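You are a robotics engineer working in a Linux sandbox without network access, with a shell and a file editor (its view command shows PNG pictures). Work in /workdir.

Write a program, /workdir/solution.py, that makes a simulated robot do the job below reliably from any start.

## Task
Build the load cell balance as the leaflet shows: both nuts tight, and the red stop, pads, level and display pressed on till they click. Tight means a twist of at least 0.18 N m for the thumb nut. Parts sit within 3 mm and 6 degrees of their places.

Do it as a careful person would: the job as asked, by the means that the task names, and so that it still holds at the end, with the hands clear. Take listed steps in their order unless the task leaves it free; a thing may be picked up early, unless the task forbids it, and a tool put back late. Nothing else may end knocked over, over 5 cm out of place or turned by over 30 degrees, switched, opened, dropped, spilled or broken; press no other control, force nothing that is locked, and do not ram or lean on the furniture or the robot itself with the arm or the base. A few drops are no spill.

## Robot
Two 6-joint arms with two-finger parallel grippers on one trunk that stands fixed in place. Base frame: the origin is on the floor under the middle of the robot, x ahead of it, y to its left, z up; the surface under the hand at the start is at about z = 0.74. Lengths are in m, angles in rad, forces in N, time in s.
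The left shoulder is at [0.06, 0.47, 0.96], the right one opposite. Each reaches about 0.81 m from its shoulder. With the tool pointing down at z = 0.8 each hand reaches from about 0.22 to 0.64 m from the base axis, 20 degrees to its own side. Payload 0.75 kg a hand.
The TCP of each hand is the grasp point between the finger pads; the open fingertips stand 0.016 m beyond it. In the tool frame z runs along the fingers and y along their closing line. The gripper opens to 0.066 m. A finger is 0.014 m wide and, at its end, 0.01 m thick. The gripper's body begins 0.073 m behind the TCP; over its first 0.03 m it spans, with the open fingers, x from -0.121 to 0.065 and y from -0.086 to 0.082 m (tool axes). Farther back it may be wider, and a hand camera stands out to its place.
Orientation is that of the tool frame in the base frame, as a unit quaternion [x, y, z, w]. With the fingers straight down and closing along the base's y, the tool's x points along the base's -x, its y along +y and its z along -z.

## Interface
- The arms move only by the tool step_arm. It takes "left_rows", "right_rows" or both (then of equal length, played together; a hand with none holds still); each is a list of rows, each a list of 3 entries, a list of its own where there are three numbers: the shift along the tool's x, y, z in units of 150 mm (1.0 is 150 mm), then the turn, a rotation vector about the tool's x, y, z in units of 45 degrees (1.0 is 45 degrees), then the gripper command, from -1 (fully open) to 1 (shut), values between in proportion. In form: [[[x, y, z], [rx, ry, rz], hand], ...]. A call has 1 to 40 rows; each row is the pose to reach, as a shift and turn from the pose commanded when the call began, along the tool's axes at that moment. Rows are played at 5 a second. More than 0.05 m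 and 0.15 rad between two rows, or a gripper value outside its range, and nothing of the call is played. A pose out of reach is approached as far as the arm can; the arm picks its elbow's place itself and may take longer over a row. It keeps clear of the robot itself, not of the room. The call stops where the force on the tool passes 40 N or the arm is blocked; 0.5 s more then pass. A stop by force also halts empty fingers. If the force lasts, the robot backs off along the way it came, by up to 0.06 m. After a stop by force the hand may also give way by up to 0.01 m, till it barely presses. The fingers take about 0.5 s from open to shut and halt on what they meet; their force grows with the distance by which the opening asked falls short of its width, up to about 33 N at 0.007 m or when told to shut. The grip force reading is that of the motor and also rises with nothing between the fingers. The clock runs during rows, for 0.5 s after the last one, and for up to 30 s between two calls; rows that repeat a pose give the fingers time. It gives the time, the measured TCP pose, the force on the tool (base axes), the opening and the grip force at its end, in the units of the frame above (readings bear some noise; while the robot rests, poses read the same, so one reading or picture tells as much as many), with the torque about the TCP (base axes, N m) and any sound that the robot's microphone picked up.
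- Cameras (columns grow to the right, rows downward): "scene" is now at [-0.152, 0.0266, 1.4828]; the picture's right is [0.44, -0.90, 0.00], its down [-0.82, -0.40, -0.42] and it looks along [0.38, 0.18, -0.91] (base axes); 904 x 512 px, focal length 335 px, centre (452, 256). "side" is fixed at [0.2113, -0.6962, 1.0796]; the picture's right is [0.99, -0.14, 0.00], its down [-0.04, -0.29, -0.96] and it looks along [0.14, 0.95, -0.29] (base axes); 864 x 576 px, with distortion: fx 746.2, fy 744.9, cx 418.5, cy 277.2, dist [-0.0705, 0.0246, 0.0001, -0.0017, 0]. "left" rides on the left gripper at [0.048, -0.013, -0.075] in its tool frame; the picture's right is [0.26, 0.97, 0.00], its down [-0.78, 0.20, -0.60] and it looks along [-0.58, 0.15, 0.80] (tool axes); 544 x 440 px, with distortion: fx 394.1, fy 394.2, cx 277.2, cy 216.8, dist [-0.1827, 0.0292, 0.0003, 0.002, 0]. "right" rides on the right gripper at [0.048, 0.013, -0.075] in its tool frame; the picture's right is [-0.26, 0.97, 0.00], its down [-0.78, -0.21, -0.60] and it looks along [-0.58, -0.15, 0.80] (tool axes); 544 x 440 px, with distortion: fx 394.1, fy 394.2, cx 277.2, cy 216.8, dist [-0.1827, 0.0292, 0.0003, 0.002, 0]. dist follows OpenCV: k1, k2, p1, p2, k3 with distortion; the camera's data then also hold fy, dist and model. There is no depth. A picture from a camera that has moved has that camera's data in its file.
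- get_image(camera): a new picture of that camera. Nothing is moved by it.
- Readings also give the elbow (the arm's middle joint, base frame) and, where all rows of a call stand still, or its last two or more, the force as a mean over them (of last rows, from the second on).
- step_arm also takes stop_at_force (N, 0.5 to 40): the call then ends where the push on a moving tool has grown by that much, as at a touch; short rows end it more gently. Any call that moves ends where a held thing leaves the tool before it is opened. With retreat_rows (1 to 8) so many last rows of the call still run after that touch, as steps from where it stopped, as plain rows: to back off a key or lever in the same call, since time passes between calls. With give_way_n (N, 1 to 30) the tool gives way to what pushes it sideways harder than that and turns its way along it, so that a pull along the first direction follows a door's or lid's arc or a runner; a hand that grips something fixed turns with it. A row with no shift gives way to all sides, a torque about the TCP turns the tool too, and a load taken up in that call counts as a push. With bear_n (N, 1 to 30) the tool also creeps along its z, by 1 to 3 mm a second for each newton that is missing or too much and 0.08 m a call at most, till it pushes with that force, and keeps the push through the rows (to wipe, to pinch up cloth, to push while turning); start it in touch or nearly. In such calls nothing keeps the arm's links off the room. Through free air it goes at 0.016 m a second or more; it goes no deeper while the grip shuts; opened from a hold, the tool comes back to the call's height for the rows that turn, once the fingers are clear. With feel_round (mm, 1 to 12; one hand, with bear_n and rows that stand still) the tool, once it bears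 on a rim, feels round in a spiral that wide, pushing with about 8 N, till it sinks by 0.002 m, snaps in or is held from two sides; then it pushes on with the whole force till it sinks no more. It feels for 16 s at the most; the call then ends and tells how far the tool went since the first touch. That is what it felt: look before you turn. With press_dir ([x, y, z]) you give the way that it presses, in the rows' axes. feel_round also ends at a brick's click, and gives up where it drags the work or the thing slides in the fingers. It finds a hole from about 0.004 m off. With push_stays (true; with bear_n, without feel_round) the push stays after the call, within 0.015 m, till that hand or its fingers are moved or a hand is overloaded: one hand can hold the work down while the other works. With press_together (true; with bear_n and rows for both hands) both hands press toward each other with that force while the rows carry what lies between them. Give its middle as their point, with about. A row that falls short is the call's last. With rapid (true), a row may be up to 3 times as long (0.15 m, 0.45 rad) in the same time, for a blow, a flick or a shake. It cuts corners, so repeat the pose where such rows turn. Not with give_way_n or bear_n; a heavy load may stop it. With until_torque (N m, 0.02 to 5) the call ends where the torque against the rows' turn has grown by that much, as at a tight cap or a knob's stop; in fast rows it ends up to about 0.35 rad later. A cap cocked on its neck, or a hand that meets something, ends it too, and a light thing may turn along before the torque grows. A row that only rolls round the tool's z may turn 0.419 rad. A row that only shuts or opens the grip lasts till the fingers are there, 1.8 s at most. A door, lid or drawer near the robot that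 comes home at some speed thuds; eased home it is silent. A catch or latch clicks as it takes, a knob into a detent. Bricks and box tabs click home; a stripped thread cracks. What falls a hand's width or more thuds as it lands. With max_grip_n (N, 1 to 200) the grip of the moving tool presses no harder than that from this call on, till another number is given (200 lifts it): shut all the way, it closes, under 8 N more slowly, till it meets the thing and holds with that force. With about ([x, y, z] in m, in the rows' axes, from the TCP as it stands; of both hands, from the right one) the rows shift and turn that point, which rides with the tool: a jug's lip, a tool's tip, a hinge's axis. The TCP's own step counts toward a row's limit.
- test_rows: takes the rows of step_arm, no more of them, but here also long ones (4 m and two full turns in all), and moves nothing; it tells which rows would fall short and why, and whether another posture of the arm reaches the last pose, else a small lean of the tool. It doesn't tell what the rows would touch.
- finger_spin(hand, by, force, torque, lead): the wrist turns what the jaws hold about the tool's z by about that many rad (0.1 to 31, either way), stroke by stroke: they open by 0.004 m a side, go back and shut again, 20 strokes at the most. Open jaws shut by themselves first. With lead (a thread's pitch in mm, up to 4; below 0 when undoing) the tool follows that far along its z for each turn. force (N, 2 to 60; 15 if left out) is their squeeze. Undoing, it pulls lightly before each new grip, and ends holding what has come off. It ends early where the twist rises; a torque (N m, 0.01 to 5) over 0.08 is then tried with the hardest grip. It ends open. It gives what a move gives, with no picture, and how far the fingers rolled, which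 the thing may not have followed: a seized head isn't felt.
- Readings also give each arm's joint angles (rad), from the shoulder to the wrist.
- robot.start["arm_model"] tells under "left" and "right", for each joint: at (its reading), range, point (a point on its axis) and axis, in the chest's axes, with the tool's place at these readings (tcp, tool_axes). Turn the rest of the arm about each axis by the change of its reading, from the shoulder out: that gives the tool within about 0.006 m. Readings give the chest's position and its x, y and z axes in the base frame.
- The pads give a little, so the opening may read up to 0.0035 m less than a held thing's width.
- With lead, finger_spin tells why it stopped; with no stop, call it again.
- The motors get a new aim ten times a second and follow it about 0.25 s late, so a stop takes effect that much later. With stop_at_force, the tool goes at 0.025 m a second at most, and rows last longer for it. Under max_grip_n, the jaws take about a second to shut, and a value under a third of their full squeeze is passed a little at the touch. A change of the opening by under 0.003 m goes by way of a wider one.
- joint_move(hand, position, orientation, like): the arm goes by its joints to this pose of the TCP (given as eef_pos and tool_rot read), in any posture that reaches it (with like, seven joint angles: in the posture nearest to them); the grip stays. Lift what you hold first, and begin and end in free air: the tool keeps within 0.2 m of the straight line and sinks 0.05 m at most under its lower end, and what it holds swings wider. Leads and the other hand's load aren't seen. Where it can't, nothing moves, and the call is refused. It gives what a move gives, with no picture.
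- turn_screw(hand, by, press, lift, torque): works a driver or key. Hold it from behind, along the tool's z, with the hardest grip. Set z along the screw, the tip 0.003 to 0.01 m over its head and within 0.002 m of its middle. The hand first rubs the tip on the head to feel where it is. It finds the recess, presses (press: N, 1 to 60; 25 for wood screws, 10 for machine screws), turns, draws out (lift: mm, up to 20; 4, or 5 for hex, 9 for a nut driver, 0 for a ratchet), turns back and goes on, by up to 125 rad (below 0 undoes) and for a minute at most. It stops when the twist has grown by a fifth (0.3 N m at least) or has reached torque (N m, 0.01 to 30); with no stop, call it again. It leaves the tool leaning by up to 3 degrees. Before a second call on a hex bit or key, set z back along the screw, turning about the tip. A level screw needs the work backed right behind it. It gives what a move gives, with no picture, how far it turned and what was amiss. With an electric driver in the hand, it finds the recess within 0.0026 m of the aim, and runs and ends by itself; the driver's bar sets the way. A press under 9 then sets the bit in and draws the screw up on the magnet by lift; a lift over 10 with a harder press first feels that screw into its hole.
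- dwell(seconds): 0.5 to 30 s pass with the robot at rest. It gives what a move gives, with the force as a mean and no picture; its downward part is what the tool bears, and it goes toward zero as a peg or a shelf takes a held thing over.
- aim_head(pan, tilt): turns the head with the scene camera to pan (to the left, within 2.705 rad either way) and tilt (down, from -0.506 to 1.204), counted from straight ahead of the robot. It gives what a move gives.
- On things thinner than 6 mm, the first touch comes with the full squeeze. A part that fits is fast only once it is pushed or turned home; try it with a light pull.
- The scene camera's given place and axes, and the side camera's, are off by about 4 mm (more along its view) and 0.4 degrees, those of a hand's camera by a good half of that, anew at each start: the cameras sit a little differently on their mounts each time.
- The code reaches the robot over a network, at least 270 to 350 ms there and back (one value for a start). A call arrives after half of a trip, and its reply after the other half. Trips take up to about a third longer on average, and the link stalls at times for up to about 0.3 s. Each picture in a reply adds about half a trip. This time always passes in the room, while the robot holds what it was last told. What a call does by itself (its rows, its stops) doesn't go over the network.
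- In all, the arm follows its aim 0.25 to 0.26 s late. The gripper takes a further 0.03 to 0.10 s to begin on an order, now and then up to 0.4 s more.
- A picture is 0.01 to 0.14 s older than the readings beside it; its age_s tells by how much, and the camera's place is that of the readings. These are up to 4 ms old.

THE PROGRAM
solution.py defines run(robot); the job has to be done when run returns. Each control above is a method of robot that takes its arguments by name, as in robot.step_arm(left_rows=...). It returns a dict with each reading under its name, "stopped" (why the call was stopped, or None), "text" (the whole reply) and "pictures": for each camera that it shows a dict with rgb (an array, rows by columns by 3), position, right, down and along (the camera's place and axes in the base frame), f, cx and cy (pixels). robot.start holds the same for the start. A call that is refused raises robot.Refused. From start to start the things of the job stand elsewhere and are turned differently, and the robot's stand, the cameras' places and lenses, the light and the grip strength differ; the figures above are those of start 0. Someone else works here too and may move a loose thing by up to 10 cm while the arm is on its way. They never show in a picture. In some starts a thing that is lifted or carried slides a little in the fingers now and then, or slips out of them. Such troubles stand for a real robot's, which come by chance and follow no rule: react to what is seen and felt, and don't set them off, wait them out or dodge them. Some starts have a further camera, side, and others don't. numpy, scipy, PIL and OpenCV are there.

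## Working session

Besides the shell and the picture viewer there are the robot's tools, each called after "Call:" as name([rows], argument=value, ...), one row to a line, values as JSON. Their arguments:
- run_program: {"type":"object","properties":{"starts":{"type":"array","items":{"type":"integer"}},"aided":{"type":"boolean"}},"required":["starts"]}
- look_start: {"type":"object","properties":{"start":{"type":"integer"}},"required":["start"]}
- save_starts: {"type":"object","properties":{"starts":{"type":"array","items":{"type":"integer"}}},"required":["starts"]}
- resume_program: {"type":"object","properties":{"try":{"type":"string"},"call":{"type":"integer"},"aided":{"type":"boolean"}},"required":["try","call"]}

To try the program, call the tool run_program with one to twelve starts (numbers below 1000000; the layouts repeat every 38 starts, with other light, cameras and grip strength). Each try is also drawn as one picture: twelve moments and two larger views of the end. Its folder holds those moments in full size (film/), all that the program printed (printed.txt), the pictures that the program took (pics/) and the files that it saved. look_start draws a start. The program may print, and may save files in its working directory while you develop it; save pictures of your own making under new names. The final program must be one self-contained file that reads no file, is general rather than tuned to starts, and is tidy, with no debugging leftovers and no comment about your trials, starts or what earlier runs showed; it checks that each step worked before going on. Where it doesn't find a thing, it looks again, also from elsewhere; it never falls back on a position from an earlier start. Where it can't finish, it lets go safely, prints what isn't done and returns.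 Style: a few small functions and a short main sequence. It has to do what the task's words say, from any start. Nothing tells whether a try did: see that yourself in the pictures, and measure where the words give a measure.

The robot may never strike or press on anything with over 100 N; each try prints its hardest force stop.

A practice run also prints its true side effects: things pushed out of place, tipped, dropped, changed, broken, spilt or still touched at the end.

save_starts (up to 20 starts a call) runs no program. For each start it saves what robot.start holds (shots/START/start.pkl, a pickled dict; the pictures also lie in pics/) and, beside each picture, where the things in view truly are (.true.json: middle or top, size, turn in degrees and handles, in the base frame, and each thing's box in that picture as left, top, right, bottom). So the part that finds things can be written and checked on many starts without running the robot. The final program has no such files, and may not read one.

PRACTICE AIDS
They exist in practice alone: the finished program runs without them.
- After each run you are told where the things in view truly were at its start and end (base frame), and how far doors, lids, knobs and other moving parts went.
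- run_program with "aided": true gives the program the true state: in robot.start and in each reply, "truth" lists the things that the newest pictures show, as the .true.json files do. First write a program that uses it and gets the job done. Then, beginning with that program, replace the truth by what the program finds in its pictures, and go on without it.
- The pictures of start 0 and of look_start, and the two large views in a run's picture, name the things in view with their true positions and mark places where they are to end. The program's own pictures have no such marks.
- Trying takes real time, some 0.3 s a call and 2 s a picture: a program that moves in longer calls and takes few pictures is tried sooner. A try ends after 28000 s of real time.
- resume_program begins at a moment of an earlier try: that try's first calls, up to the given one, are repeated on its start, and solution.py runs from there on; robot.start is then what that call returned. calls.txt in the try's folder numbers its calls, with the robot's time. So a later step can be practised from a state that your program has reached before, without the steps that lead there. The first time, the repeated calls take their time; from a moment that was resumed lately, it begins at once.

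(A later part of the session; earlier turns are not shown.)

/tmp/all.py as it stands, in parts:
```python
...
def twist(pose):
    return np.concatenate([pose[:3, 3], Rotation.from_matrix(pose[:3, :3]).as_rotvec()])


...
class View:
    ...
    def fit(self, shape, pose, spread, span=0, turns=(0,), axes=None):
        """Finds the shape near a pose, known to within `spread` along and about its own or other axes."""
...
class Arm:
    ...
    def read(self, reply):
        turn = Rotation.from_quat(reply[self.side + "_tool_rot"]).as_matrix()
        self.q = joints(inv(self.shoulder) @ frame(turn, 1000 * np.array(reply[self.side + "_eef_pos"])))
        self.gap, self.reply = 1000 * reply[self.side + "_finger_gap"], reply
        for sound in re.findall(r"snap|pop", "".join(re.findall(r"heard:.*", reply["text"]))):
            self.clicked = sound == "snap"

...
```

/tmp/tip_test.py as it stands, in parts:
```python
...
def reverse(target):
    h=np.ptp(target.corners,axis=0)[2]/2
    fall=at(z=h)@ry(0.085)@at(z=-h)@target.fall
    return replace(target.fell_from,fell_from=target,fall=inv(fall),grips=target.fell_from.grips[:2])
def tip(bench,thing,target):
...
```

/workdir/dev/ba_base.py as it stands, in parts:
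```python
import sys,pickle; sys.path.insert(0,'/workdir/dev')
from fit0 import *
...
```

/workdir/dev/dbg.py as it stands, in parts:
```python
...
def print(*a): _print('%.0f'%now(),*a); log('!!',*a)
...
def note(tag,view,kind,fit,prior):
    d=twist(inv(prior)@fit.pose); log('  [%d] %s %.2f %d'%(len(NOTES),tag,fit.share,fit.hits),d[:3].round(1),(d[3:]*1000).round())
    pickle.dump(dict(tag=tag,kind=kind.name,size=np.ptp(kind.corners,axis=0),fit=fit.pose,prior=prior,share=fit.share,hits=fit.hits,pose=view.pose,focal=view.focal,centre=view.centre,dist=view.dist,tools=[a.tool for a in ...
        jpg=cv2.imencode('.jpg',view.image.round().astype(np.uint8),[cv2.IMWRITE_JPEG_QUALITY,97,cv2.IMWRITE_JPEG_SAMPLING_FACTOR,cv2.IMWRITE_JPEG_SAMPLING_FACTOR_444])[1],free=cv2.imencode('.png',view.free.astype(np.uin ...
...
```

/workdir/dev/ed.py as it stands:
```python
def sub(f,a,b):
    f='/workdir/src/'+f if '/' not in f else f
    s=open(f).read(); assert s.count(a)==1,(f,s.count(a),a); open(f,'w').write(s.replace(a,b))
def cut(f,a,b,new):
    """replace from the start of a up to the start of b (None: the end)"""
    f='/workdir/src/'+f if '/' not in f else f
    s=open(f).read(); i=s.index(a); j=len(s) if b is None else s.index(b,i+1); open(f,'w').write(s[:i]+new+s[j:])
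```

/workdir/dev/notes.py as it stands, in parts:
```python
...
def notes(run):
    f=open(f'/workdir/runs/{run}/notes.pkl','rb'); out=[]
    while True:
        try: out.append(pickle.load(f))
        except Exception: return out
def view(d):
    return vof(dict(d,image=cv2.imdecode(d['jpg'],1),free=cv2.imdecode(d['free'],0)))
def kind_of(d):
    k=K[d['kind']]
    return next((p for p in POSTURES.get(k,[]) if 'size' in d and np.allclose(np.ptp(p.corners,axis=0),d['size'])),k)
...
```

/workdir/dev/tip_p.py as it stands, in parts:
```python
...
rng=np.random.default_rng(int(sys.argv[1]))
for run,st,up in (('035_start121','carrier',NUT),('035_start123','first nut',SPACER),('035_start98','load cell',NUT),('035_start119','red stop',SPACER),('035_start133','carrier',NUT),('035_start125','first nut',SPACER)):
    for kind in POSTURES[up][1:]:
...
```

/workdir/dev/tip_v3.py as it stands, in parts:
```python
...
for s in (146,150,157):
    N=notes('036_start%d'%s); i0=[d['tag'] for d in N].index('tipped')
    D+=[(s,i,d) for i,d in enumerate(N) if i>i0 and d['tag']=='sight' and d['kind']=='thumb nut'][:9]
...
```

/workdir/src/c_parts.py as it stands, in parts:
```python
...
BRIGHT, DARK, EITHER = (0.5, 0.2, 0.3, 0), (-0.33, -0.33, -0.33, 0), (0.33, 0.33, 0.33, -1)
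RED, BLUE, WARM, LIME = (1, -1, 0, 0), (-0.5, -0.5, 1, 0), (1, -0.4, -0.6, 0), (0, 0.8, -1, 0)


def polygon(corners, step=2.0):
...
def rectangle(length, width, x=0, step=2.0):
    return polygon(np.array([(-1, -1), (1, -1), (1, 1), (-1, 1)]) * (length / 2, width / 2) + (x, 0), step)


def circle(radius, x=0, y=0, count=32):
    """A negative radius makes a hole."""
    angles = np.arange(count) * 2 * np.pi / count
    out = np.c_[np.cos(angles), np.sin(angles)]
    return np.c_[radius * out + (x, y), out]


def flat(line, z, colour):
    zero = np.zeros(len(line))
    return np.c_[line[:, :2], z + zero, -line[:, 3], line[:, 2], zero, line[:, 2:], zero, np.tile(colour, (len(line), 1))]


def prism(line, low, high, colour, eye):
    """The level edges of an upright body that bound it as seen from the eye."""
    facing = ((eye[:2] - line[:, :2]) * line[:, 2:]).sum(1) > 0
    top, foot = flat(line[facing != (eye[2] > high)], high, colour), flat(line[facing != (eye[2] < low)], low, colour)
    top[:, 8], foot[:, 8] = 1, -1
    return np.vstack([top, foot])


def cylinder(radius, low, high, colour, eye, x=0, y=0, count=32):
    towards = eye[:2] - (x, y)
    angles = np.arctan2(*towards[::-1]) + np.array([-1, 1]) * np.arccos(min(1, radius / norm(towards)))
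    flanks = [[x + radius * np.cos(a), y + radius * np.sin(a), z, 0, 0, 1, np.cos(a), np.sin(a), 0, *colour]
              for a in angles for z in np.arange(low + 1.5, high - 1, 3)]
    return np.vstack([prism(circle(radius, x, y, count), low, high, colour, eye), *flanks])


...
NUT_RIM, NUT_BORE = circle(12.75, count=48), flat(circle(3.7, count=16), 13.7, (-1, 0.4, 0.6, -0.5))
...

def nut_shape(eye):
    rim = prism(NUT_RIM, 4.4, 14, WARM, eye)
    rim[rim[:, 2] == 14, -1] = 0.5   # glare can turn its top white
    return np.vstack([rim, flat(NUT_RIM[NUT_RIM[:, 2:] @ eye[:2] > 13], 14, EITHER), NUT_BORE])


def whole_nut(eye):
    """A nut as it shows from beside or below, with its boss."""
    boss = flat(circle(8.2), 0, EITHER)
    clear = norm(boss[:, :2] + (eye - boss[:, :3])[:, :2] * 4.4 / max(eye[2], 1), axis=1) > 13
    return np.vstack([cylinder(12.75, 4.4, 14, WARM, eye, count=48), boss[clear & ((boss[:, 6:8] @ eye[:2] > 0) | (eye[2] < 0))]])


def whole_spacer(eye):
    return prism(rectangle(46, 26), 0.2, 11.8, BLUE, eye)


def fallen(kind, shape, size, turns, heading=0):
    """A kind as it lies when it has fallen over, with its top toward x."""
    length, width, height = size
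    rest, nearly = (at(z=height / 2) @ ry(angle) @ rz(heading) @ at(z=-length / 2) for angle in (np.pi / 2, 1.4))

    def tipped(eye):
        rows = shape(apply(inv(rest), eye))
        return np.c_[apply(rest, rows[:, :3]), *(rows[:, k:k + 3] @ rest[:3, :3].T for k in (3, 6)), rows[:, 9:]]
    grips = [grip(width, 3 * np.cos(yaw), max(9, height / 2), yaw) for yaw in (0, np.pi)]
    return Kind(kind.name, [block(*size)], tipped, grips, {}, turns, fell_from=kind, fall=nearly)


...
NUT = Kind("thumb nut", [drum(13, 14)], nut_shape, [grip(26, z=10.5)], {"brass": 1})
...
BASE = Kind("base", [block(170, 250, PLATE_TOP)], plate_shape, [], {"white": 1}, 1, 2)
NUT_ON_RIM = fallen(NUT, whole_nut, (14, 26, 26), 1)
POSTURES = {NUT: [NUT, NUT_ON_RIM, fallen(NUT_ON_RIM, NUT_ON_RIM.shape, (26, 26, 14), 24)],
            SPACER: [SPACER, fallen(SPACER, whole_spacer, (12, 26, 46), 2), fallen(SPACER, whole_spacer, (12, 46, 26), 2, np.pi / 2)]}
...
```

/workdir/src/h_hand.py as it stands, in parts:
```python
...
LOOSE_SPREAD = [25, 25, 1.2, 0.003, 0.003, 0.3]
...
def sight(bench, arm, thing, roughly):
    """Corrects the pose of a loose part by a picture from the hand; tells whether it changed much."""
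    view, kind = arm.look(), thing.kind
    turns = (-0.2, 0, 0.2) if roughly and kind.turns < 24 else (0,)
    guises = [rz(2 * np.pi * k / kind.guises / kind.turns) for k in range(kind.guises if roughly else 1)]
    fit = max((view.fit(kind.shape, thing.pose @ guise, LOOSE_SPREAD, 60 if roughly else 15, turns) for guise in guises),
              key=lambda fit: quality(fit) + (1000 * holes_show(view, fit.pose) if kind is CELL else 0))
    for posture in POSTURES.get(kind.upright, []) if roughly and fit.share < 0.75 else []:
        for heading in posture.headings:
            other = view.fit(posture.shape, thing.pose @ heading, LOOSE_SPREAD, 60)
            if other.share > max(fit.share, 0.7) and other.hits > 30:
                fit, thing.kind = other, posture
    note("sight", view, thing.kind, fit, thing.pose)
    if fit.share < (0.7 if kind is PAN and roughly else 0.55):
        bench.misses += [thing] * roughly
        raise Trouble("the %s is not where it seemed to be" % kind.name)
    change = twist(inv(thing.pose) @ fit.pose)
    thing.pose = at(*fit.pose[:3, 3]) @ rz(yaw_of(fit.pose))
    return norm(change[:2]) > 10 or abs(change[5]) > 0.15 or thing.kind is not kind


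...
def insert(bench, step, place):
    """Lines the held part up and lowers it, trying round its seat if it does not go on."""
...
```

```bash
cd /workdir; cat > /tmp/e4.py <<'EOF'
import sys; sys.path.insert(0,'/workdir/dev')
from ed import *
cut('c_parts.py','def nut_shape(eye):','def fallen(','''def nut_shape(eye):
    rim = prism(NUT_RIM, 4.4, 14, WARM, eye)
    rim[rim[:, 2] == 14, 9:] = GLEAMING
    return np.vstack([rim, flat(NUT_RIM[NUT_RIM[:, 2:] @ eye[:2] > 13], 14, EITHER), NUT_BORE])


def fallen_nut(eye):
    """A nut as it shows from beside or below, with its boss."""
    rim, boss = cylinder(12.75, 4.4, 14, GLEAMING, eye, count=48), flat(circle(8.2), 0, GLEAMING)
    beside = norm((boss[:, :3] + (eye - boss[:, :3]) * 4.4 / eye[2])[:, :2], axis=1) > 13
    rim[rim[:, 2] == 14, 9:] = boss[~beside, 9:] = EITHER
    return np.vstack([rim, boss[np.where(beside, (boss[:, 6:8] @ eye[:2] > 8) == (eye[2] > 0), eye[2] < 0)]])


def fallen_spacer(eye):
    flanks = [[x, y, z, 0, 0, 1, x, y, 0, *BLUE] for x, y, z in itertools.product((-23, 23), (-13, 13), range(2, 11, 2))
              if (eye[0] / x > 1) != (eye[1] / y > 1)]
    return np.vstack([prism(rectangle(46, 26), 0.2, 11.8, (*BLUE[:3], -0.5), eye), *flanks])


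''')
sub('c_parts.py','''(1, -0.4, -0.6, 0), (0, 0.8, -1, 0)
''','''(1, -0.4, -0.6, 0), (0, 0.8, -1, 0)
GLEAMING = (*WARM[:3], 0.5)   # glare can turn brass white
''')
sub('c_parts.py','NUT, whole_nut','NUT, fallen_nut')
s=open('/workdir/src/c_parts.py').read().replace('whole_spacer','fallen_spacer'); open('/workdir/src/c_parts.py','w').write(s)
cut('h_hand.py','    for posture in POSTURES','    note("sight"','''    if roughly and fit.share < 0.75 and kind.upright in POSTURES:
        other, posture = max(((view.fit(posture.shape, thing.pose @ heading, LOOSE_SPREAD, 60), posture)
                              for posture in POSTURES[kind.upright] for heading in posture.headings), key=lambda pair: pair[0].share)
        if other.share > max(fit.share + 0.05, 0.62) and other.hits > 30:
            fit, thing.kind = other, posture
''')
EOF
python3 /tmp/e4.py; dev/build.sh >/dev/null; cat > /tmp/t.py <<'EOF'
from notes import *
for s in (146,150,157):
    N=notes('036_start%d'%s); i0=[d['tag'] for d in N].index('tipped')
    for i,d in enumerate(N):
        if i>i0 and d['kind']=='spacer' and kind_of(d).fell_from:
            f=view(d).fit(kind_of(d).shape,d['fit'],[1,1,1,.02,.02,.02]); print(s,i,d['tag'],'%.2f -> %.2f %d'%(d['share'],f.share,f.hits),twist(inv(d['fit'])@f.pose)[:3].round(1))
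EOF
cp /tmp/t.py dev/t.py; dev/py dev/t.py; grep -n "cannot tip" -B3 runs/036_*/log.txt | cut -c1-120
```

```text
146 38 sight 0.74 -> 0.74 61 [ 0.   0.2 -0.6]
146 39 sight 1.00 -> 0.96 79 [-0.1  0.  -0.3]
146 40 sight 1.00 -> 0.93 76 [-0.1  0.  -0.2]
146 41 held 1.00 -> 1.00 44 [ 0.   0.  -0.2]
146 42 sight 0.94 -> 0.82 67 [-0.   0.1 -0.3]
146 43 sight 0.93 -> 0.83 68 [ 0.3 -0.   0.1]
146 44 held 0.43 -> 0.75 36 [0.1 1.1 0.4]
150 38 sight 1.00 -> 0.93 76 [-0.1 -0.  -0.4]
150 39 sight 0.89 -> 0.82 67 [-0.1  0.1 -0.4]
150 40 sight 0.67 -> 0.72 59 [-0.5 -0.1 -0.4]
150 41 held 1.00 -> 1.00 48 [-0.  -0.1  0.1]
150 42 sight 0.90 -> 0.88 72 [-0.3 -0.1 -0.4]
150 43 sight 0.90 -> 0.79 65 [-0.4 -0.1 -0.1]
150 44 held wide 0.98 -> 0.96 50 [0. 0. 0.]
157 35 sight 0.94 -> 0.90 74 [0.1 0.  0.1]
157 36 sight 0.92 -> 0.80 66 [0.2 0.  0. ]
157 37 sight 0.81 -> 0.74 61 [-0.3 -0.1 -0.1]
157 38 held 1.00 -> 0.98 51 [ 0.   0.3 -0.1]
runs/036_start146/log.txt-60-  over [ -1.68   0.45 -24.1 ]
runs/036_start146/log.txt-61-  grip 24.8 26 [-0.28  0.62 -1.12]
runs/036_start146/log.txt-62-  [27] held 0.80 45 [1.3 0.3 0.2] [ 2. -5. -1.]
runs/036_start146/log.txt:63:cannot tip
--
runs/036_start150/log.txt-60-  over [  2.05   0.39 -24.66]
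runs/036_start150/log.txt-61-  grip 25.0 26 [ 2.31 -0.05  0.51]
runs/036_start150/log.txt-62-  [27] held 0.66 41 [-0.2 -0.4  0.5] [ 7.  9. -0.]
runs/036_start150/log.txt:63:cannot tip
--
runs/036_start157/log.txt-54-  over [  2.37   1.68 -23.96]
runs/036_start157/log.txt-55-  grip 24.9 26 [2.09 0.72 0.81]
runs/036_start157/log.txt-56-  [24] held 0.79 48 [-0.   0.7  1.1] [4. 5. 0.]
runs/036_start157/log.txt:57:cannot tip
```

```bash
cd /workdir; sed -i 's/itertools.product((-23, 23), (-13, 13), range(2, 11, 2))/itertools.product((-22.6, 22.6), (-12.6, 12.6), range(2, 11, 2))/' src/c_parts.py
sed -i 's/grips=target.fell_from.grips\[:2\])/grips=[grip(26,-4*np.cos(y),13,y) for y in (0,np.pi)] if target.fell_from is NUT_ON_RIM else target.fell_from.grips[:2])/' /tmp/tip_test.py; cp /tmp/tip_test.py dev/tip_test.txt; dev/build.sh "$(cat /tmp/tip_test.py)"
```

```text
1663 solution.py
```

Call:
run_program(starts=[147,152,160], aided=true)

```text
start 147: the program ran to its end; ended at 1726 s after 604 calls; force stops 0; side effects: none; picture: runs/037_start147/film.png
truly, at the start (base frame, m): blue spacer middle [0.506, 0.291, 0.746], turned 22.0 degrees; bar load cell middle [0.387, 0.324, 0.765], turned -102.0 degrees; blue spacer middle [0.612, 0.166, 0.746], turned 53.0 degrees; pan carrier middle [0.359, -0.183, 0.748], turned -80.0 degrees; round pan middle [0.592, -0.195, 0.753], turned -2.0 degrees; overload stop middle [0.634, 0.037, 0.746], turned 16.0 degrees; thumb nut middle [0.477, 0.448, 0.747], turned 154.0 degrees; thumb nut middle [0.642, 0.416, 0.747], turned -15.0 degrees; bubble level middle [0.646, 0.285, 0.748], turned 177.0 degrees; display module middle [0.56, 0.007, 0.751], turned -101.0 degrees; pan pad middle [0.585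, 0.443, 0.749], turned 8.0 degrees; pan pad middle [0.526, 0.355, 0.749], turned 178.0 degrees; pan pad middle [0.484, -0.15, 0.749], turned -173.0 degrees; pan pad middle [0.575, 0.109, 0.749], turned 167.0 degrees; balance base middle [0.415, 0.08, 0.768], turned -90.0 degrees; blue weight case middle [0.35, 0.53, 0.748], turned -84.0 degrees
truly, at the end (base frame, m): blue spacer middle [0.606, 0.153, 0.753], turned 0.0 degrees; bar load cell middle [0.435, 0.11, 0.791], turned -92.0 degrees; blue spacer middle [0.438, 0.163, 0.76], turned -91.0 degrees; pan carrier middle [0.421, -0.26, 0.748], turned -77.0 degrees; round pan middle [0.592, -0.195, 0.753], turned -2.0 degrees; overload stop middle [0.437, 0.057, 0.76], turned -32.0 degrees; thumb nut middle [0.489, 0.243, 0.753], turned -180.0 degrees; thumb nut middle [0.438, 0.163, 0.795], turned 158.0 degrees; bubble level middle [0.646, 0.285, 0.748], turned 177.0 degrees; display module middle [0.56, 0.007, 0.751], turned -101.0 degrees; pan pad middle [0.585, 0.443, 0.749], turned 8.0 degrees; pan pad middle [0.526, 0.355, 0.749], turned 178.0 degrees; pan pad middle [0.484, -0.15, 0.749], turned -173.0 degrees; pan pad middle [0.575, 0.109, 0.749], turned 167.0 degrees; check weight body middle [0.435, -0.51, 0.788], turned -90.0 degrees; blue weight case middle [0.35, 0.53, 0.748], turned -84.0 degrees
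713 first nut: the fingers missed the first nut
878 first nut: the arm was stopped in row 27 (left hand): the held thing left the tool
1073 first nut: the fingers missed the first nut
1187 first nut: the fingers missed the first nut
1456 first nut: the fingers missed the first nut
1632 first nut: the arm was stopped in row 1 (left hand): the held thing left the tool
1659 first nut: the fingers missed the first nut
1689 first nut: the fingers missed the first nut
1716 first nut: the fingers missed the first nut
1726 left ['first nut', 'second spacer', 'carrier', 'second nut', 'pad 1', 'pad 2', 'pad 3', 'pad 4', 'level', 'display', 'pan']

start 152: the program crashed; ended at 3130 s after 1385 calls; force stops 1, the hardest at 40 N; side effects: none; picture: runs/037_start152/film.png
truly, at the start (base frame, m): blue spacer middle [0.371, 0.468, 0.746], turned -43.0 degrees; bar load cell middle [0.371, 0.355, 0.765], turned 5.0 degrees; blue spacer middle [0.506, 0.344, 0.746], turned -120.0 degrees; pan carrier middle [0.309, -0.108, 0.748], turned 179.0 degrees; round pan middle [0.525, -0.159, 0.753], turned -180.0 degrees; overload stop middle [0.266, 0.397, 0.746], turned -37.0 degrees; thumb nut middle [0.4, 0.29, 0.747], turned -66.0 degrees; thumb nut middle [0.503, 0.285, 0.747], turned 69.0 degrees; bubble level middle [0.547, 0.193, 0.748], turned -132.0 degrees; display module middle [0.497, 0.113, 0.751], turned 96.0 degrees; pan pad middle [0.253, 0.162, 0.749], turned -105.0 degrees; pan pad middle [0.33, 0.404, 0.749], turned 79.0 degrees; pan pad middle [0.481, -0.068, 0.749], turned -135.0 degrees; pan pad middle [0.52, -0.034, 0.749], turned 103.0 degrees; balance base middle [0.365, 0.13, 0.768], turned -90.0 degrees; white load cell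 carton middle [0.485, 0.578, 0.748], turned -94.0 degrees
truly, at the end (base frame, m): blue spacer middle [0.384, 0.214, 0.76], turned 91.0 degrees; bar load cell middle [0.385, 0.16, 0.791], turned -89.0 degrees; blue spacer middle [0.386, 0.108, 0.794], turned 91.0 degrees; pan carrier middle [0.386, 0.108, 0.808], turned -89.0 degrees; round pan middle [0.525, -0.159, 0.753], turned -180.0 degrees; overload stop middle [0.386, 0.108, 0.76], turned -51.0 degrees; thumb nut middle [0.387, 0.107, 0.816], turned -168.0 degrees; thumb nut middle [0.384, 0.214, 0.795], turned 28.0 degrees; bubble level middle [0.547, 0.193, 0.748], turned -132.0 degrees; display module middle [0.497, 0.113, 0.751], turned 96.0 degrees; pan pad middle [0.253, 0.162, 0.749], turned -105.0 degrees; pan pad middle [0.33, 0.404, 0.749], turned 79.0 degrees; pan pad middle [0.481, -0.068, 0.749], turned -135.0 degrees; pan pad middle [0.52, -0.034, 0.749], turned 103.0 degrees; balance base middle [0.363, 0.131, 0.768], turned -89.0 degrees; check weight body middle [0.385, -0.46, 0.788], turned -90.0 degrees
486 first spacer: the spacer is not where it seemed to be
515 first spacer: the spacer is not where it seemed to be
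543 first spacer: the spacer is not where it seemed to be
577 first spacer: the spacer is not where it seemed to be
3125 second nut: the arm was stopped in row 1 (left hand): the force on the tool passed its limit at 40 N (the readings are from after the stop)
Traceback (most recent call last):
  File "solution.py", line 1662, in run
    left=[step.name for step in itertools.dropwhile(lambda step: insist(bench,step),STEPS)]
                                ~~~~~~~~~~~~~~~~~~~^^^^^^^^^^^^^^^^^^^^^^^^^^^^^^^^^^^^^^^
  File "solution.py", line 1662, in <lambda>
    left=[step.name for step in itertools.dropwhile(lambda step: insist(bench,step),STEPS)]
                                                                 ~~~~~~^^^^^^^^^^^^
  File "solution.py", line 1628, in insist
    ok=_insist(b,step); keep(b,step.name); return ok and step.name!=UNTIL
  File "solution.py", line 1541, in insist
    do(bench, step, attempt)
    ~~^^^^^^^^^^^^^^^^^^^^^^
  File "solution.py", line 1532, in do
    screw(bench, step)
    ~~~~~^^^^^^^^^^^^^
  File "solution.py", line 1438, in screw
    arm, tool = grasp.arm, pose @ grasp.hold
                           ~~~~~^~~~~~~~~~~~
ValueError: matmul: Input operand 0 does not have enough dimensions (has 0, gufunc core with signature (n?,k),(k,m?)->(n?,m?) requires 1)

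start 160: the program ran to its end; ended at 1188 s after 486 calls; force stops 0; side effects: none; picture: runs/037_start160/film.png
truly, at the start (base frame, m): blue spacer middle [0.398, 0.402, 0.746], turned -83.0 degrees; bar load cell middle [0.285, 0.336, 0.765], turned -86.0 degrees; blue spacer middle [0.243, 0.076, 0.746], turned -99.0 degrees; pan carrier middle [0.304, -0.19, 0.748], turned 22.0 degrees; round pan middle [0.477, -0.187, 0.753], turned 20.0 degrees; overload stop middle [0.353, 0.35, 0.746], turned 40.0 degrees; thumb nut middle [0.472, 0.403, 0.747], turned -129.0 degrees; thumb nut middle [0.503, -0.035, 0.747], turned -97.0 degrees; bubble level middle [0.501, 0.112, 0.748], turned 83.0 degrees; display module middle [0.473, 0.292, 0.751], turned 176.0 degrees; pan pad middle [0.528, 0.052, 0.749], turned 48.0 degrees; pan pad middle [0.489, 0.023, 0.749], turned -121.0 degrees; pan pad middle [0.595, 0.051, 0.749], turned 24.0 degrees; pan pad middle [0.381, 0.286, 0.749], turned -16.0 degrees; balance base middle [0.365, 0.08, 0.768], turned -90.0 degrees; red weight tin middle [0.395, 0.535, 0.748], turned -102.0 degrees
truly, at the end (base frame, m): blue spacer middle [0.387, 0.163, 0.76], turned -90.0 degrees; bar load cell middle [0.387, 0.11, 0.791], turned -90.0 degrees; blue spacer middle [0.267, 0.079, 0.755], turned -125.0 degrees; pan carrier middle [0.304, -0.19, 0.748], turned 22.0 degrees; round pan middle [0.477, -0.187, 0.753], turned 20.0 degrees; overload stop middle [0.387, 0.057, 0.76], turned 10.0 degrees; thumb nut middle [0.546, 0.142, 0.747], turned -168.0 degrees; thumb nut middle [0.387, 0.163, 0.795], turned -131.0 degrees; bubble level middle [0.501, 0.112, 0.748], turned 83.0 degrees; display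 module middle [0.473, 0.292, 0.751], turned 176.0 degrees; pan pad middle [0.528, 0.052, 0.749], turned 48.0 degrees; pan pad middle [0.489, 0.023, 0.749], turned -121.0 degrees; pan pad middle [0.595, 0.051, 0.749], turned 24.0 degrees; pan pad middle [0.381, 0.286, 0.749], turned -16.0 degrees; check weight body middle [0.385, -0.51, 0.788], turned -90.0 degrees; blue weight case middle [0.3, 0.53, 0.748], turned -84.0 degrees
150 tipping the arm was stopped in row 14 (left hand): the held thing left the tool
1111 second spacer: no spacer is to be seen within reach
1122 second spacer: no spacer is to be seen within reach
1122 second spacer: no spacer is to be seen within reach
1122 second spacer: no spacer is to be seen within reach
1122 second spacer: no spacer is to be seen within reach
1122 second spacer: no spacer is to be seen within reach
1122 second spacer: no spacer is to be seen within reach
1122 second spacer: no spacer is to be seen within reach
1122 second spacer: no spacer is to be seen within reach
1122 left ['second spacer', 'carrier', 'second nut', 'pad 1', 'pad 2', 'pad 3', 'pad 4', 'level', 'display', 'pan']
```

```bash
cd /workdir; uptime; for d in runs/036_* runs/037_* runs/035_start13*; do echo $d $(stat -c %y $d/[Tt]*.pkl $d/"red stop.pkl" $d/"load cell.pkl" $d/log.txt $d/film.png 2>/dev/null | cut -c12-19 | tr '\n' ' ') $(wc -l < $d/calls.txt) $(ls $d/pics | grep -c png) $(grep kept $d/log.txt | tail -1); done; ps aux --sort=-%cpu | head -4 | cut -c1-150
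```

```text
 03:52:43 up 11:21,  0 users,  load average: 0.00, 0.00, 0.00
runs/036_start146 01:12:32 01:16:53 01:23:13 00:00:00 328 94 kept first nut t=872.0 cpu 169
runs/036_start150 01:13:32 01:18:42 01:24:52 00:00:00 343 93 kept first nut t=967.0 cpu 205
runs/036_start157 01:12:12 01:15:54 01:21:32 00:00:00 281 78 kept first nut t=780.4 cpu 180
runs/037_start147 01:50:07 01:53:27 02:14:24 00:00:00 604 98 kept first nut t=1716.3 cpu 73
runs/037_start152 01:51:07 01:55:56 03:50:32 00:00:00 1385 194 kept carrier t=1516.9 cpu 148
runs/037_start160 01:48:49 01:52:25 02:06:10 00:00:00 486 95 kept second spacer t=1121.6 cpu 124
runs/035_start131 23:41:06 23:44:28 00:27:27 00:00:00 790 146 kept pan t=1670.2 cpu 71
runs/035_start133 23:41:40 23:44:47 00:32:03 00:00:00 865 162 kept pan t=1809.1 cpu 80
runs/035_start135 23:42:39 23:47:43 00:44:47 00:00:00 1116 185 kept pan t=2406.8 cpu 125
USER       PID %CPU %MEM    VSZ   RSS TTY      STAT START   TIME COMMAND
root         1  0.7  0.3  68576 13212 ?        S<Ll Dec21   5:09 /process_api --firecracker-init --addr 0.0.0.0:2024 --max-ws-buffer-size 32768 --bloc
root        41  0.1  0.0      0     0 ?        SN   Dec21   0:52 [khugepaged]
```

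```bash
cd /workdir; awk '/kept carrier/{f=1} f' runs/037_start152/log.txt | grep -v "found\|plate" | cut -c1-150 > /tmp/l152; wc -l /tmp/l152; head -50 /tmp/l152; echo ...; grep "effort\|tightened" /tmp/l152 | cut -c1-110 | head -24; tail -5 /tmp/l152; grep kept runs/037_start152/log.txt
```

```text
177 /tmp/l152
kept carrier t=1516.9 cpu 148
  second nut thumb nut [26. 26. 14.] left -35 0 26 [487. 184.]
  [141] sight 0.70 59 [-2.9 -3.2 -1.8] [-0. -0. -0.]
  second nut thumb nut [27.04 27.04 14.  ] left 0 0 26 [489. 181.]
  [142] sight 0.74 62 [-0.3  0.3 -1.4] [ 0. -0. -0.]
  [143] sight 0.71 60 [-0.2 -0.3 -0.4] [-0.  0. -0.]
  over [  1.32   0.08 -25.06]
  grip 24.4 26 [ 0.19  0.86 -0.87]
  [144] held 0.69 42 [ 0.7 -0.6  0.2] [ 2. -4.  1.]
  [145] held 0.67 41 [0.1 0.1 0.1] [ 2. -7. -0.]
  [147] built 0.74 75 [-0.2 -0.4  0.1] [ 0. -0. -2.]
  lined [-1.31  0.42 -3.24] 1.18
  [148] held 0.66 40 [ 0.1 -0.1 -0. ] [-1. -1.  0.]
  [150] built 0.76 63 [-0.1 -0.   0.2] [ 0. -1.  1.]
  lined [-0.12  0.02  1.08] 1.2
  lower 5.0 [ 0.66 -0.82  5.95] [1.1, -1.1, 2.5] False
  lower 1.0 [0.49 0.59 1.58] [2.8, -2.5, 3.1] False
  [152] built 0.32 27 [ 1.4 -1.1 -2.1] [ 0.  0. -0.]
  [154] built 0.67 58 [ 2.   1.6 -5.2] [-0.  0.  0.]
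  screw 0.0 -0.06 2.6 [-0.81  0.83  1.22 -0.03  1.16 -0.06]
  [155] built 0.67 56 [-1.5 -1.6 -4.2] [-0.  0. -0.]
  regrip [ 0.57 -0.44  0.69] [383.92 103.81 804.98] 24.3 (385.0 107.0 816.0 -27.0) (363.0 131.0 768.0 -89.0)
  [156] built 0.67 56 [ 0.3 -0.5 -0.3] [-0.  0. -0.]
  regrip [ 0.83 -0.68  1.8 ] [384.37 104.07 804.66] 25.0 (386.0 108.0 816.0 36.0) (363.0 131.0 768.0 -89.0)
  [157] built 0.77 64 [ 0.  -0.2  0.1] [ 0. -0.  0.]
  regrip [0.16 0.27 1.16] [384.56 104.1  804.73] 24.5 (386.0 108.0 816.0 99.0) (363.0 131.0 768.0 -89.0)
  [158] built 0.61 51 [0.4 0.3 0.1] [-0.  0. -0.]
  regrip [ 0.23 -0.28  1.55] [384.29 104.48 804.84] 24.6 (386.0 108.0 816.0 162.0) (363.0 131.0 768.0 -89.0)
  [159] built 0.69 58 [ 0.1  0.6 -0.1] [-0.  0. -0.]
  regrip [ 0.63 -0.11  1.87] [383.69 104.6  804.77] 24.7 (385.0 108.0 816.0 -136.0) (363.0 131.0 768.0 -89.0)
  [160] built 0.69 58 [ 0.1  0.1 -0.5] [-0.  0. -0.]
  regrip [0.78 0.09 1.41] [383.58 104.67 804.23] 24.4 (386.0 108.0 816.0 -73.0) (363.0 131.0 768.0 -89.0)
  [161] built 0.67 56 [-0.4 -0.8  0.6] [-0. -0.  0.]
  regrip [ 0.11 -0.15  0.8 ] [384.38 104.24 804.83] 24.9 (386.0 108.0 816.0 -9.0) (363.0 131.0 768.0 -89.0)
  [162] built 0.69 57 [-0.1  0.6 -0. ] [-0.  0. -0.]
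  regrip [0.48 0.51 1.52] [383.75 104.12 804.79] 24.6 (386.0 108.0 816.0 53.0) (363.0 131.0 768.0 -89.0)
  [163] built 0.70 58 [0.7 0.4 0. ] [-0. -0. -0.]
  regrip [0.31 0.35 0.97] [383.35 104.77 804.83] 24.3 (385.0 108.0 816.0 116.0) (363.0 131.0 768.0 -89.0)
  [164] built 0.71 59 [ 0.1 -0.8 -0.4] [-0.  0. -0.]
  regrip [0.67 0.44 1.63] [384.11 104.86 804.43] 24.4 (386.0 108.0 816.0 -177.0) (363.0 131.0 768.0 -89.0)
  [165] built 0.70 58 [-0.1  0.2  0.1] [-0. -0. -0.]
  regrip [0.32 0.53 0.87] [383.94 104.78 804.5 ] 24.5 (386.0 108.0 816.0 -114.0) (363.0 131.0 768.0 -89.0)
  [166] built 0.77 65 [-0.9 -1.   0. ] [ 0.  0. -0.]
  regrip [1.16 0.46 1.3 ] [384.94 103.86 804.53] 25.3 (386.0 108.0 816.0 -47.0) (363.0 131.0 768.0 -89.0)
  effort 0.11 [0.15, 0.18, 0.05] 25.3
  [167] built 0.79 66 [0.2 0.1 0.1] [ 0.  0. -0.]
  regrip [ 1.1  -1.04  0.83] [384.8  104.1  804.66] 24.6 (386.0 108.0 816.0 -94.0) (363.0 131.0 768.0 -89.0)
  effort 0.12 [0.13, 0.23, 0.04] 24.6
  [168] built 0.81 68 [-0.4 -0.1  0.5] [ 0. -0. -0.]
  regrip [ 0.52 -0.48  0.23] [384.86 103.73 805.15] 24.6 (386.0 107.0 816.0 -141.0) (363.0 131.0 768.0 -89.0)
...
  effort 0.11 [0.15, 0.18, 0.05] 25.3
  effort 0.12 [0.13, 0.23, 0.04] 24.6
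  effort 0.15 [0.13, 0.24, 0.09] 24.6
  effort 0.17 [0.22, 0.24, 0.12] 24.5
  effort 0.13 [0.15, 0.27, 0.07] 24.4
  effort 0.17 [0.16, 0.22, 0.07] 24.8
  effort 0.12 [-0.13, 0.06, 0.12] 24.8
  effort 0.05 [0.15, 0.27, 0.06] 24.5
  effort 0.12 [0.04, 0.09, 0.01] 24.4
  effort 0.13 [-0.06, -0.11, 0.02] 24.4
  tightened [0.   0.13 0.62 0.18 0.22 0.17 0.43 0.32 0.31 0.48]
  effort 0.12 [0.12, 0.25, 0.05] 24.6
  effort 0.1 [-0.18, -0.27, 0.0] 24.5
  effort 0.18 [-0.18, -0.21, 0.05] 25.0
  effort 0.11 [-0.1, -0.14, 0.0] 24.4
  effort 0.13 [-0.23, -0.21, 0.03] 24.7
  effort 0.13 [0.03, 0.01, 0.08] 24.4
  effort 0.18 [-0.23, -0.08, 0.07] 24.4
  effort 0.15 [0.17, 0.19, 0.01] 24.3
  effort 0.19 [0.0, -0.06, 0.1] 24.7
  effort 0.18 [0.19, 0.27, 0.06] 24.3
  tightened [ 0.    0.06 -0.04 -0.05 -0.08  0.06  0.09  0.11  0.08  0.13]
  effort 0.11 [0.17, 0.11, -0.01] 24.6
  effort 0.07 [-0.17, -0.02, 0.07] 24.5
  effort 0.23 [0.22, -0.1, 0.2] 25.0
  [211] built 0.77 64 [ 1.1  1.  -0.1] [-0.  0.  0.]
   stopped: stopped in row 1 (left hand): the force on the tool passed its limit at 40 N (the readings
!! second nut: the arm was stopped in row 1 (left hand): the force on the tool passed its limit at 40 N (the readings are from after the stop)
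  [213] built 0.79 66 [-0.9 -0.2 -0. ] [-0.  0. -0.]
kept red stop t=480.5 cpu 37
kept first spacer t=746.4 cpu 87
kept load cell t=807.2 cpu 90
kept first nut t=1353.5 cpu 127
kept second spacer t=1468.9 cpu 142
kept carrier t=1516.9 cpu 148
```

```bash
cd /workdir; ls -l --time-style=+%H:%M:%S runs/037_start152/*.pkl | awk '{print $6,$7,$8}' | sort; ls -l --time-style=+%H:%M:%S runs/037_start152/pics/*.png | awk '{print $6,$7}' | sed 's/runs.*pics.//' | sort | awk 'NR%8==0' | tr '\n' ';'; echo; awk '/kept load cell/{f=1} f' runs/037_start147/log.txt | grep -v "found\|plate\|lined" | cut -c1-140 | head -50; dev/py dev/notes.py 230 37/152:141,142,143,144,154,160
```

```text
01:51:07 runs/037_start152/red stop.pkl
01:54:52 runs/037_start152/first spacer.pkl
01:55:56 runs/037_start152/load cell.pkl
02:08:15 runs/037_start152/first nut.pkl
02:10:27 runs/037_start152/second spacer.pkl
02:11:16 runs/037_start152/carrier.pkl 
03:50:31 runs/037_start152/moves.pkl 
03:50:32 runs/037_start152/notes.pkl 
00:00:00 018_left.png;00:00:00 046_left.png;00:00:00 088_left.png;00:00:00 106_left.png;00:00:00 1163_left.png;00:00:00 1235_left.png;00:00:00 135_right.png;00:00:00 155_left.png;00:00:00 201_scene.png;00:00:00 232_left.png;00:00:00 265_scene.png;00:00:00 304_left.png;00:00:00 340_left.png;00:00:00 371_left.png;00:00:00 401_left.png;00:00:00 473_left.png;00:00:00 556_left.png;00:00:00 618_right.png;00:00:00 660_left.png;00:00:00 687_left.png;00:00:00 729_left.png;00:00:00 792_left.png;00:00:00 888_left.png;00:00:00 966_left.png;
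kept load cell t=638.1 cpu 61
  first nut thumb nut [27.04 27.04 14.  ] left 0 0 26 [330. 244.]
  [70] sight 0.71 60 [-0.3  0.3 -2.4] [-0.  0. -0.]
  [71] sight 0.76 64 [ 0.5  0.5 -1.7] [-0.  0. -0.]
  over [ -2.16   0.23 -26.03]
  grip 24.1 26 [-0.69 -0.26 -0.4 ]
  [72] held wide 0.69 47 [ 1.   3.3 -4.5] [-281.  126.   -0.]
  [73] held wide 0.72 44 [-0.8 -3.9  3.1] [ 264. -141.  -18.]
  [75] held 0.74 45 [-0.  -0.2 -0.1] [-3.  4. -0.]
  lower 4.5 [ 0.37 -0.29  4.88] [-4.8, 3.4, 2.3] False
  lower 1.0 [ 0.8  -0.93  3.11] [-0.2, -0.6, 3.5] False
  [78] built 0.44 37 [-2.3  0.6 -0.5] [-0. -0.  0.]
  [80] built 0.51 44 [-0.6 -3.2 -2.6] [ 0. -0.  0.]
  screw 0.0 0.12 2.6 [-0.7   0.83  1.29  0.04  1.01  0.12]
  [81] built 0.64 54 [ 1.   4.3 -6.7] [-0.  0. -0.]
  regrip [-0.83 -1.41 -1.27] [441.75 165.03 784.02] 30.1 (437.0 163.0 795.0 -39.0) (415.0 80.0 768.0 -90.0)
!! first nut: the fingers missed the first nut
  [83] built 0.67 56 [-0.4 -1.1 -0.7] [ 0.  0. -0.]
  screw 0.0 0.91 2.6 [-0.7   0.86  1.28  0.04  1.    0.91]
  [84] built 0.81 68 [-0.  -0.   0.5] [-0. -0. -0.]
  regrip [0.34 0.24 1.21] [440.74 165.74 783.79] 24.5 (437.0 163.0 795.0 -37.0) (415.0 80.0 768.0 -90.0)
  [85] built 0.81 68 [-0.1  0.2 -0.3] [ 0. -0. -0.]
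   stopped: stopped in row 27 (left hand): the held thing left the tool; the commanded pose is now the
!! first nut: the arm was stopped in row 27 (left hand): the held thing left the tool
  [87] built 0.79 67 [-0.2 -0.4 -0.5] [ 0. -0. -0.]
  screw 5.0 0.99 1.47 [-0.67  0.82  1.34 -0.05  0.91  0.99]
  [88] built 0.70 59 [0.  0.4 0.5] [-0.  0. -0.]
  regrip [ 1.9  -0.72  2.74] [440.93 165.91 783.42] 24.6 (437.0 163.0 795.0 75.0) (415.0 80.0 768.0 -90.0)
  [89] built 0.71 60 [0.4 0.4 0. ] [-0.  0. -0.]
  regrip [2.37 0.92 2.22] [441.26 165.41 783.47] 24.9 (437.0 163.0 795.0 -93.0) (415.0 80.0 768.0 -90.0)
   stopped: stopped in row 2 (left hand): the torque grew by the amount asked; the commanded pose is n
  [90] built 0.71 60 [ 0.4 -0.2 -0. ] [-0. -0.  0.]
  regrip [ 0.81 -1.67  1.88] [441.   165.11 783.46] 24.6 (437.0 162.0 795.0 -93.0) (415.0 80.0 768.0 -90.0)
  effort 0.08 [-0.11, -0.25, 0.02] 24.6
  [91] built 0.70 59 [ 0.   0.3 -0.2] [-0. -0. -0.]
  regrip [ 3.09  5.56 -0.57] [441.24 165.03 783.25] 34.0 (437.0 162.0 795.0 -128.0) (415.0 80.0 768.0 -90.0)
!! first nut: the fingers missed the first nut
  [93] built 0.73 61 [-1.1 -0.2 -0.1] [-0.  0. -0.]
  screw 0.0 0.91 2.6 [-0.7   0.86  1.28  0.04  1.    0.91]
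  [94] built 0.79 67 [ 1.  -0.7  0.5] [-0. -0.  0.]
  regrip [-4.39 -7.49  1.91] [440.35 165.33 783.62] 23.3 (437.0 163.0 795.0 -123.0) (415.0 80.0 768.0 -90.0)
   stopped: stopped in row 4 (left hand): the torque grew by the amount asked; the commanded pose is n
  [95] built 0.75 56 [-0.1  0.4 -0.2] [-0.  0. -0.]
  regrip [-1.49  0.45  1.49] [440.79 165.35 783.47] 26.6 (437.0 163.0 795.0 145.0) (415.0 80.0 768.0 -90.0)
  effort 0.28 [0.22, 0.38, 0.14] 25.4
  [96] built 0.77 58 [-0.5  0.6  0.2] [-0.  0. -0.]
  regrip [-0.29  1.96 -0.98] [441.54 165.67 783.65] 35.2 (438.0 163.0 795.0 56.0) (416.0 80.0 768.0 -90.0)
!! first nut: the fingers missed the first nut
  [98] built 0.76 65 [ 0.5 -0.1 -0.4] [-0.  0. -0.]
  screw 0.0 0.91 2.6 [-0.7   0.86  1.27  0.04  1.    0.91]
```

View /tmp/n.png

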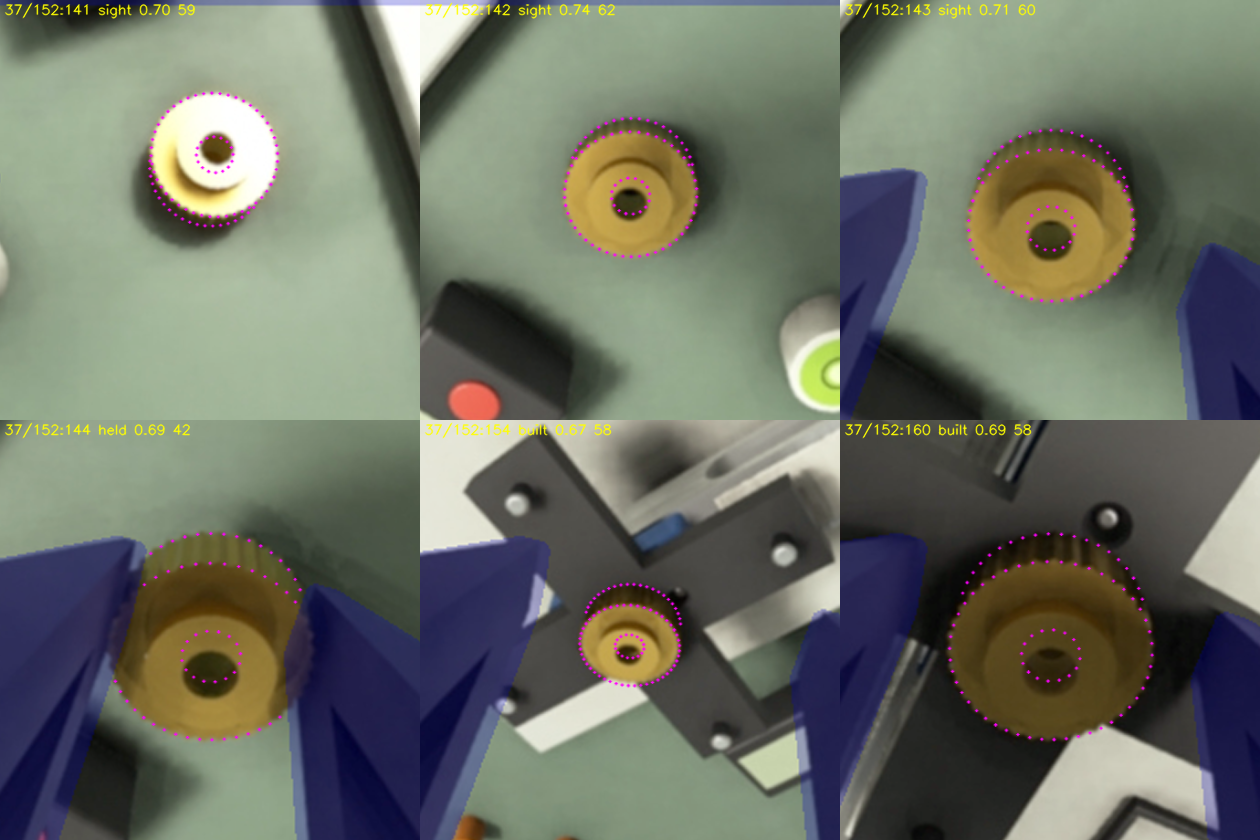

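```bash
cd /workdir; cat > /tmp/e5.py <<'EOF'
import sys; sys.path.insert(0,'/workdir/dev')
from ed import *
sub('c_parts.py','''    return np.vstack([rim, boss[np.where(beside, (boss[:, 6:8] @ eye[:2] > 8) == (eye[2] > 0), eye[2] < 0)]])''',
'''    shows = np.where(beside, (boss[:, 6:8] @ eye[:2] > 8) == (eye[2] > 0), eye[2] < 0)
    return np.vstack([rim, boss[shows], *[flat(circle(3.4, count=24), 0.3, NUT_BORE[0, 9:])] * (eye[2] < -40)])''')
EOF
python3 /tmp/e5.py; sed -i 's/\] \* (eye\[2\] < -40)\])/] * int(eye[2] < -40)])/' src/c_parts.py; dev/build.sh >/dev/null; cat > dev/tip_v4.py <<'EOF'
from notes import *
import glob
OVER=POSTURES[NUT][2]
def both(d):
    v=view(d); p=d['prior'].copy(); p[2,3]=740 if p[2,3]<747 else 754
    return [v.fit(k.shape,p,LOOSE_SPREAD,40).share for k in (NUT,OVER)]
if sys.argv[1]=='over':
    for run,ids in (('037_start152',(141,142,143)),('037_start147',(70,71)),('035_start121',(106,107,109))):
        N=notes(run)
        for i in ids: print(run,i,np.round(both(N[i]),2))
    for run in ('037_start152','037_start147','037_start160'):
        N=notes(run); i0=[d['tag'] for d in N].index('tipped')
        for i,d in enumerate(N):
            if i>i0 and d['tag']=='sight' and d['kind']=='thumb nut': print(run,i,d['size'].round(),'%.2f'%d['share'],np.round(both(d),2))
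else:
    R=[]
    for run in sorted(glob.glob('/workdir/runs/03[1235]_start*'))[int(sys.argv[1])::2]:
        run=run.split('/')[-1]
        for i,d in enumerate(notes(run)):
            if d['tag']=='sight' and d['kind']=='thumb nut' and d['share']>0.44 and not(run=='035_start121' and i>104):
                R.append((*both(d),run,i))
    a=np.array([r[:2] for r in R]); print(len(R),'upright pct',np.percentile(a[:,0],[0,5,25,50]),'over pct',np.percentile(a[:,1],[50,95,100]))
    print(sorted([(round(r[0]-r[1],2),round(r[0],2),r[2],r[3]) for r in R])[:6])
EOF
(timeout 200 dev/py dev/tip_v4.py 0 > /tmp/a0 &  timeout 200 dev/py dev/tip_v4.py over; timeout 200 dev/py dev/tip_v4.py 1; wait; cat /tmp/a0) 2>&1 | sed 's/np.float64//g'
```

```text
037_start152 141 [0.76 0.65]
037_start152 142 [0.76 0.81]
037_start152 143 [0.67 0.83]
037_start147 70 [0.7  0.81]
037_start147 71 [0.76 0.81]
035_start121 106 [0.46 0.98]
035_start121 107 [0.54 0.98]
035_start121 109 [0.51 0.98]
037_start152 77 [14. 26. 26.] 0.69 [0.3  0.26]
037_start152 78 [26. 26. 14.] 0.80 [0.73 0.85]
037_start152 79 [27. 27. 14.] 0.66 [0.76 0.67]
037_start152 80 [26. 26. 14.] 0.81 [0.74 0.85]
037_start152 81 [27. 27. 14.] 0.68 [0.73 0.65]
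037_start152 82 [26. 26. 14.] 0.81 [0.68 0.85]
037_start152 83 [14. 26. 26.] 0.77 [0.3  0.36]
037_start152 84 [14. 26. 26.] 0.81 [0.36 0.35]
037_start152 86 [27. 27. 14.] 0.86 [0.88 0.33]
037_start152 87 [27. 27. 14.] 0.94 [0.93 0.44]
037_start152 141 [27. 27. 14.] 0.70 [0.76 0.65]
037_start152 142 [27. 27. 14.] 0.74 [0.76 0.81]
037_start152 143 [27. 27. 14.] 0.71 [0.67 0.83]
037_start147 70 [27. 27. 14.] 0.71 [0.7  0.81]
037_start147 71 [27. 27. 14.] 0.76 [0.76 0.81]
037_start160 61 [14. 26. 26.] 0.77 [0.27 0.3 ]
037_start160 62 [14. 26. 26.] 0.79 [0.29 0.42]
037_start160 63 [14. 26. 26.] 0.73 [0.34 0.37]
037_start160 65 [27. 27. 14.] 0.90 [0.92 0.38]
037_start160 66 [27. 27. 14.] 0.90 [0.9  0.43]
127 upright pct [0.728 0.801 0.869 0.904] over pct [0.345 0.509 0.545]
[((0.29), (0.79), '032_start113', 99), ((0.31), (0.73), '035_start133', 95), ((0.31), (0.81), '032_start145', 100), ((0.32), (0.79), '032_start79', 95), ((0.32), (0.8), '035_start117', 102), ((0.32), (0.8), '035_start129', 96)]
132 upright pct [0.738 0.762 0.855 0.893] over pct [0.368 0.518 0.564]
[((0.23), (0.75), '032_start112', 91), ((0.23), (0.76), '031_start104', 102), ((0.25), (0.74), '033_start145', 99), ((0.27), (0.75), '032_start102', 46), ((0.27), (0.77), '033_start140', 42), ((0.29), (0.75), '033_start102', 46)]
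```

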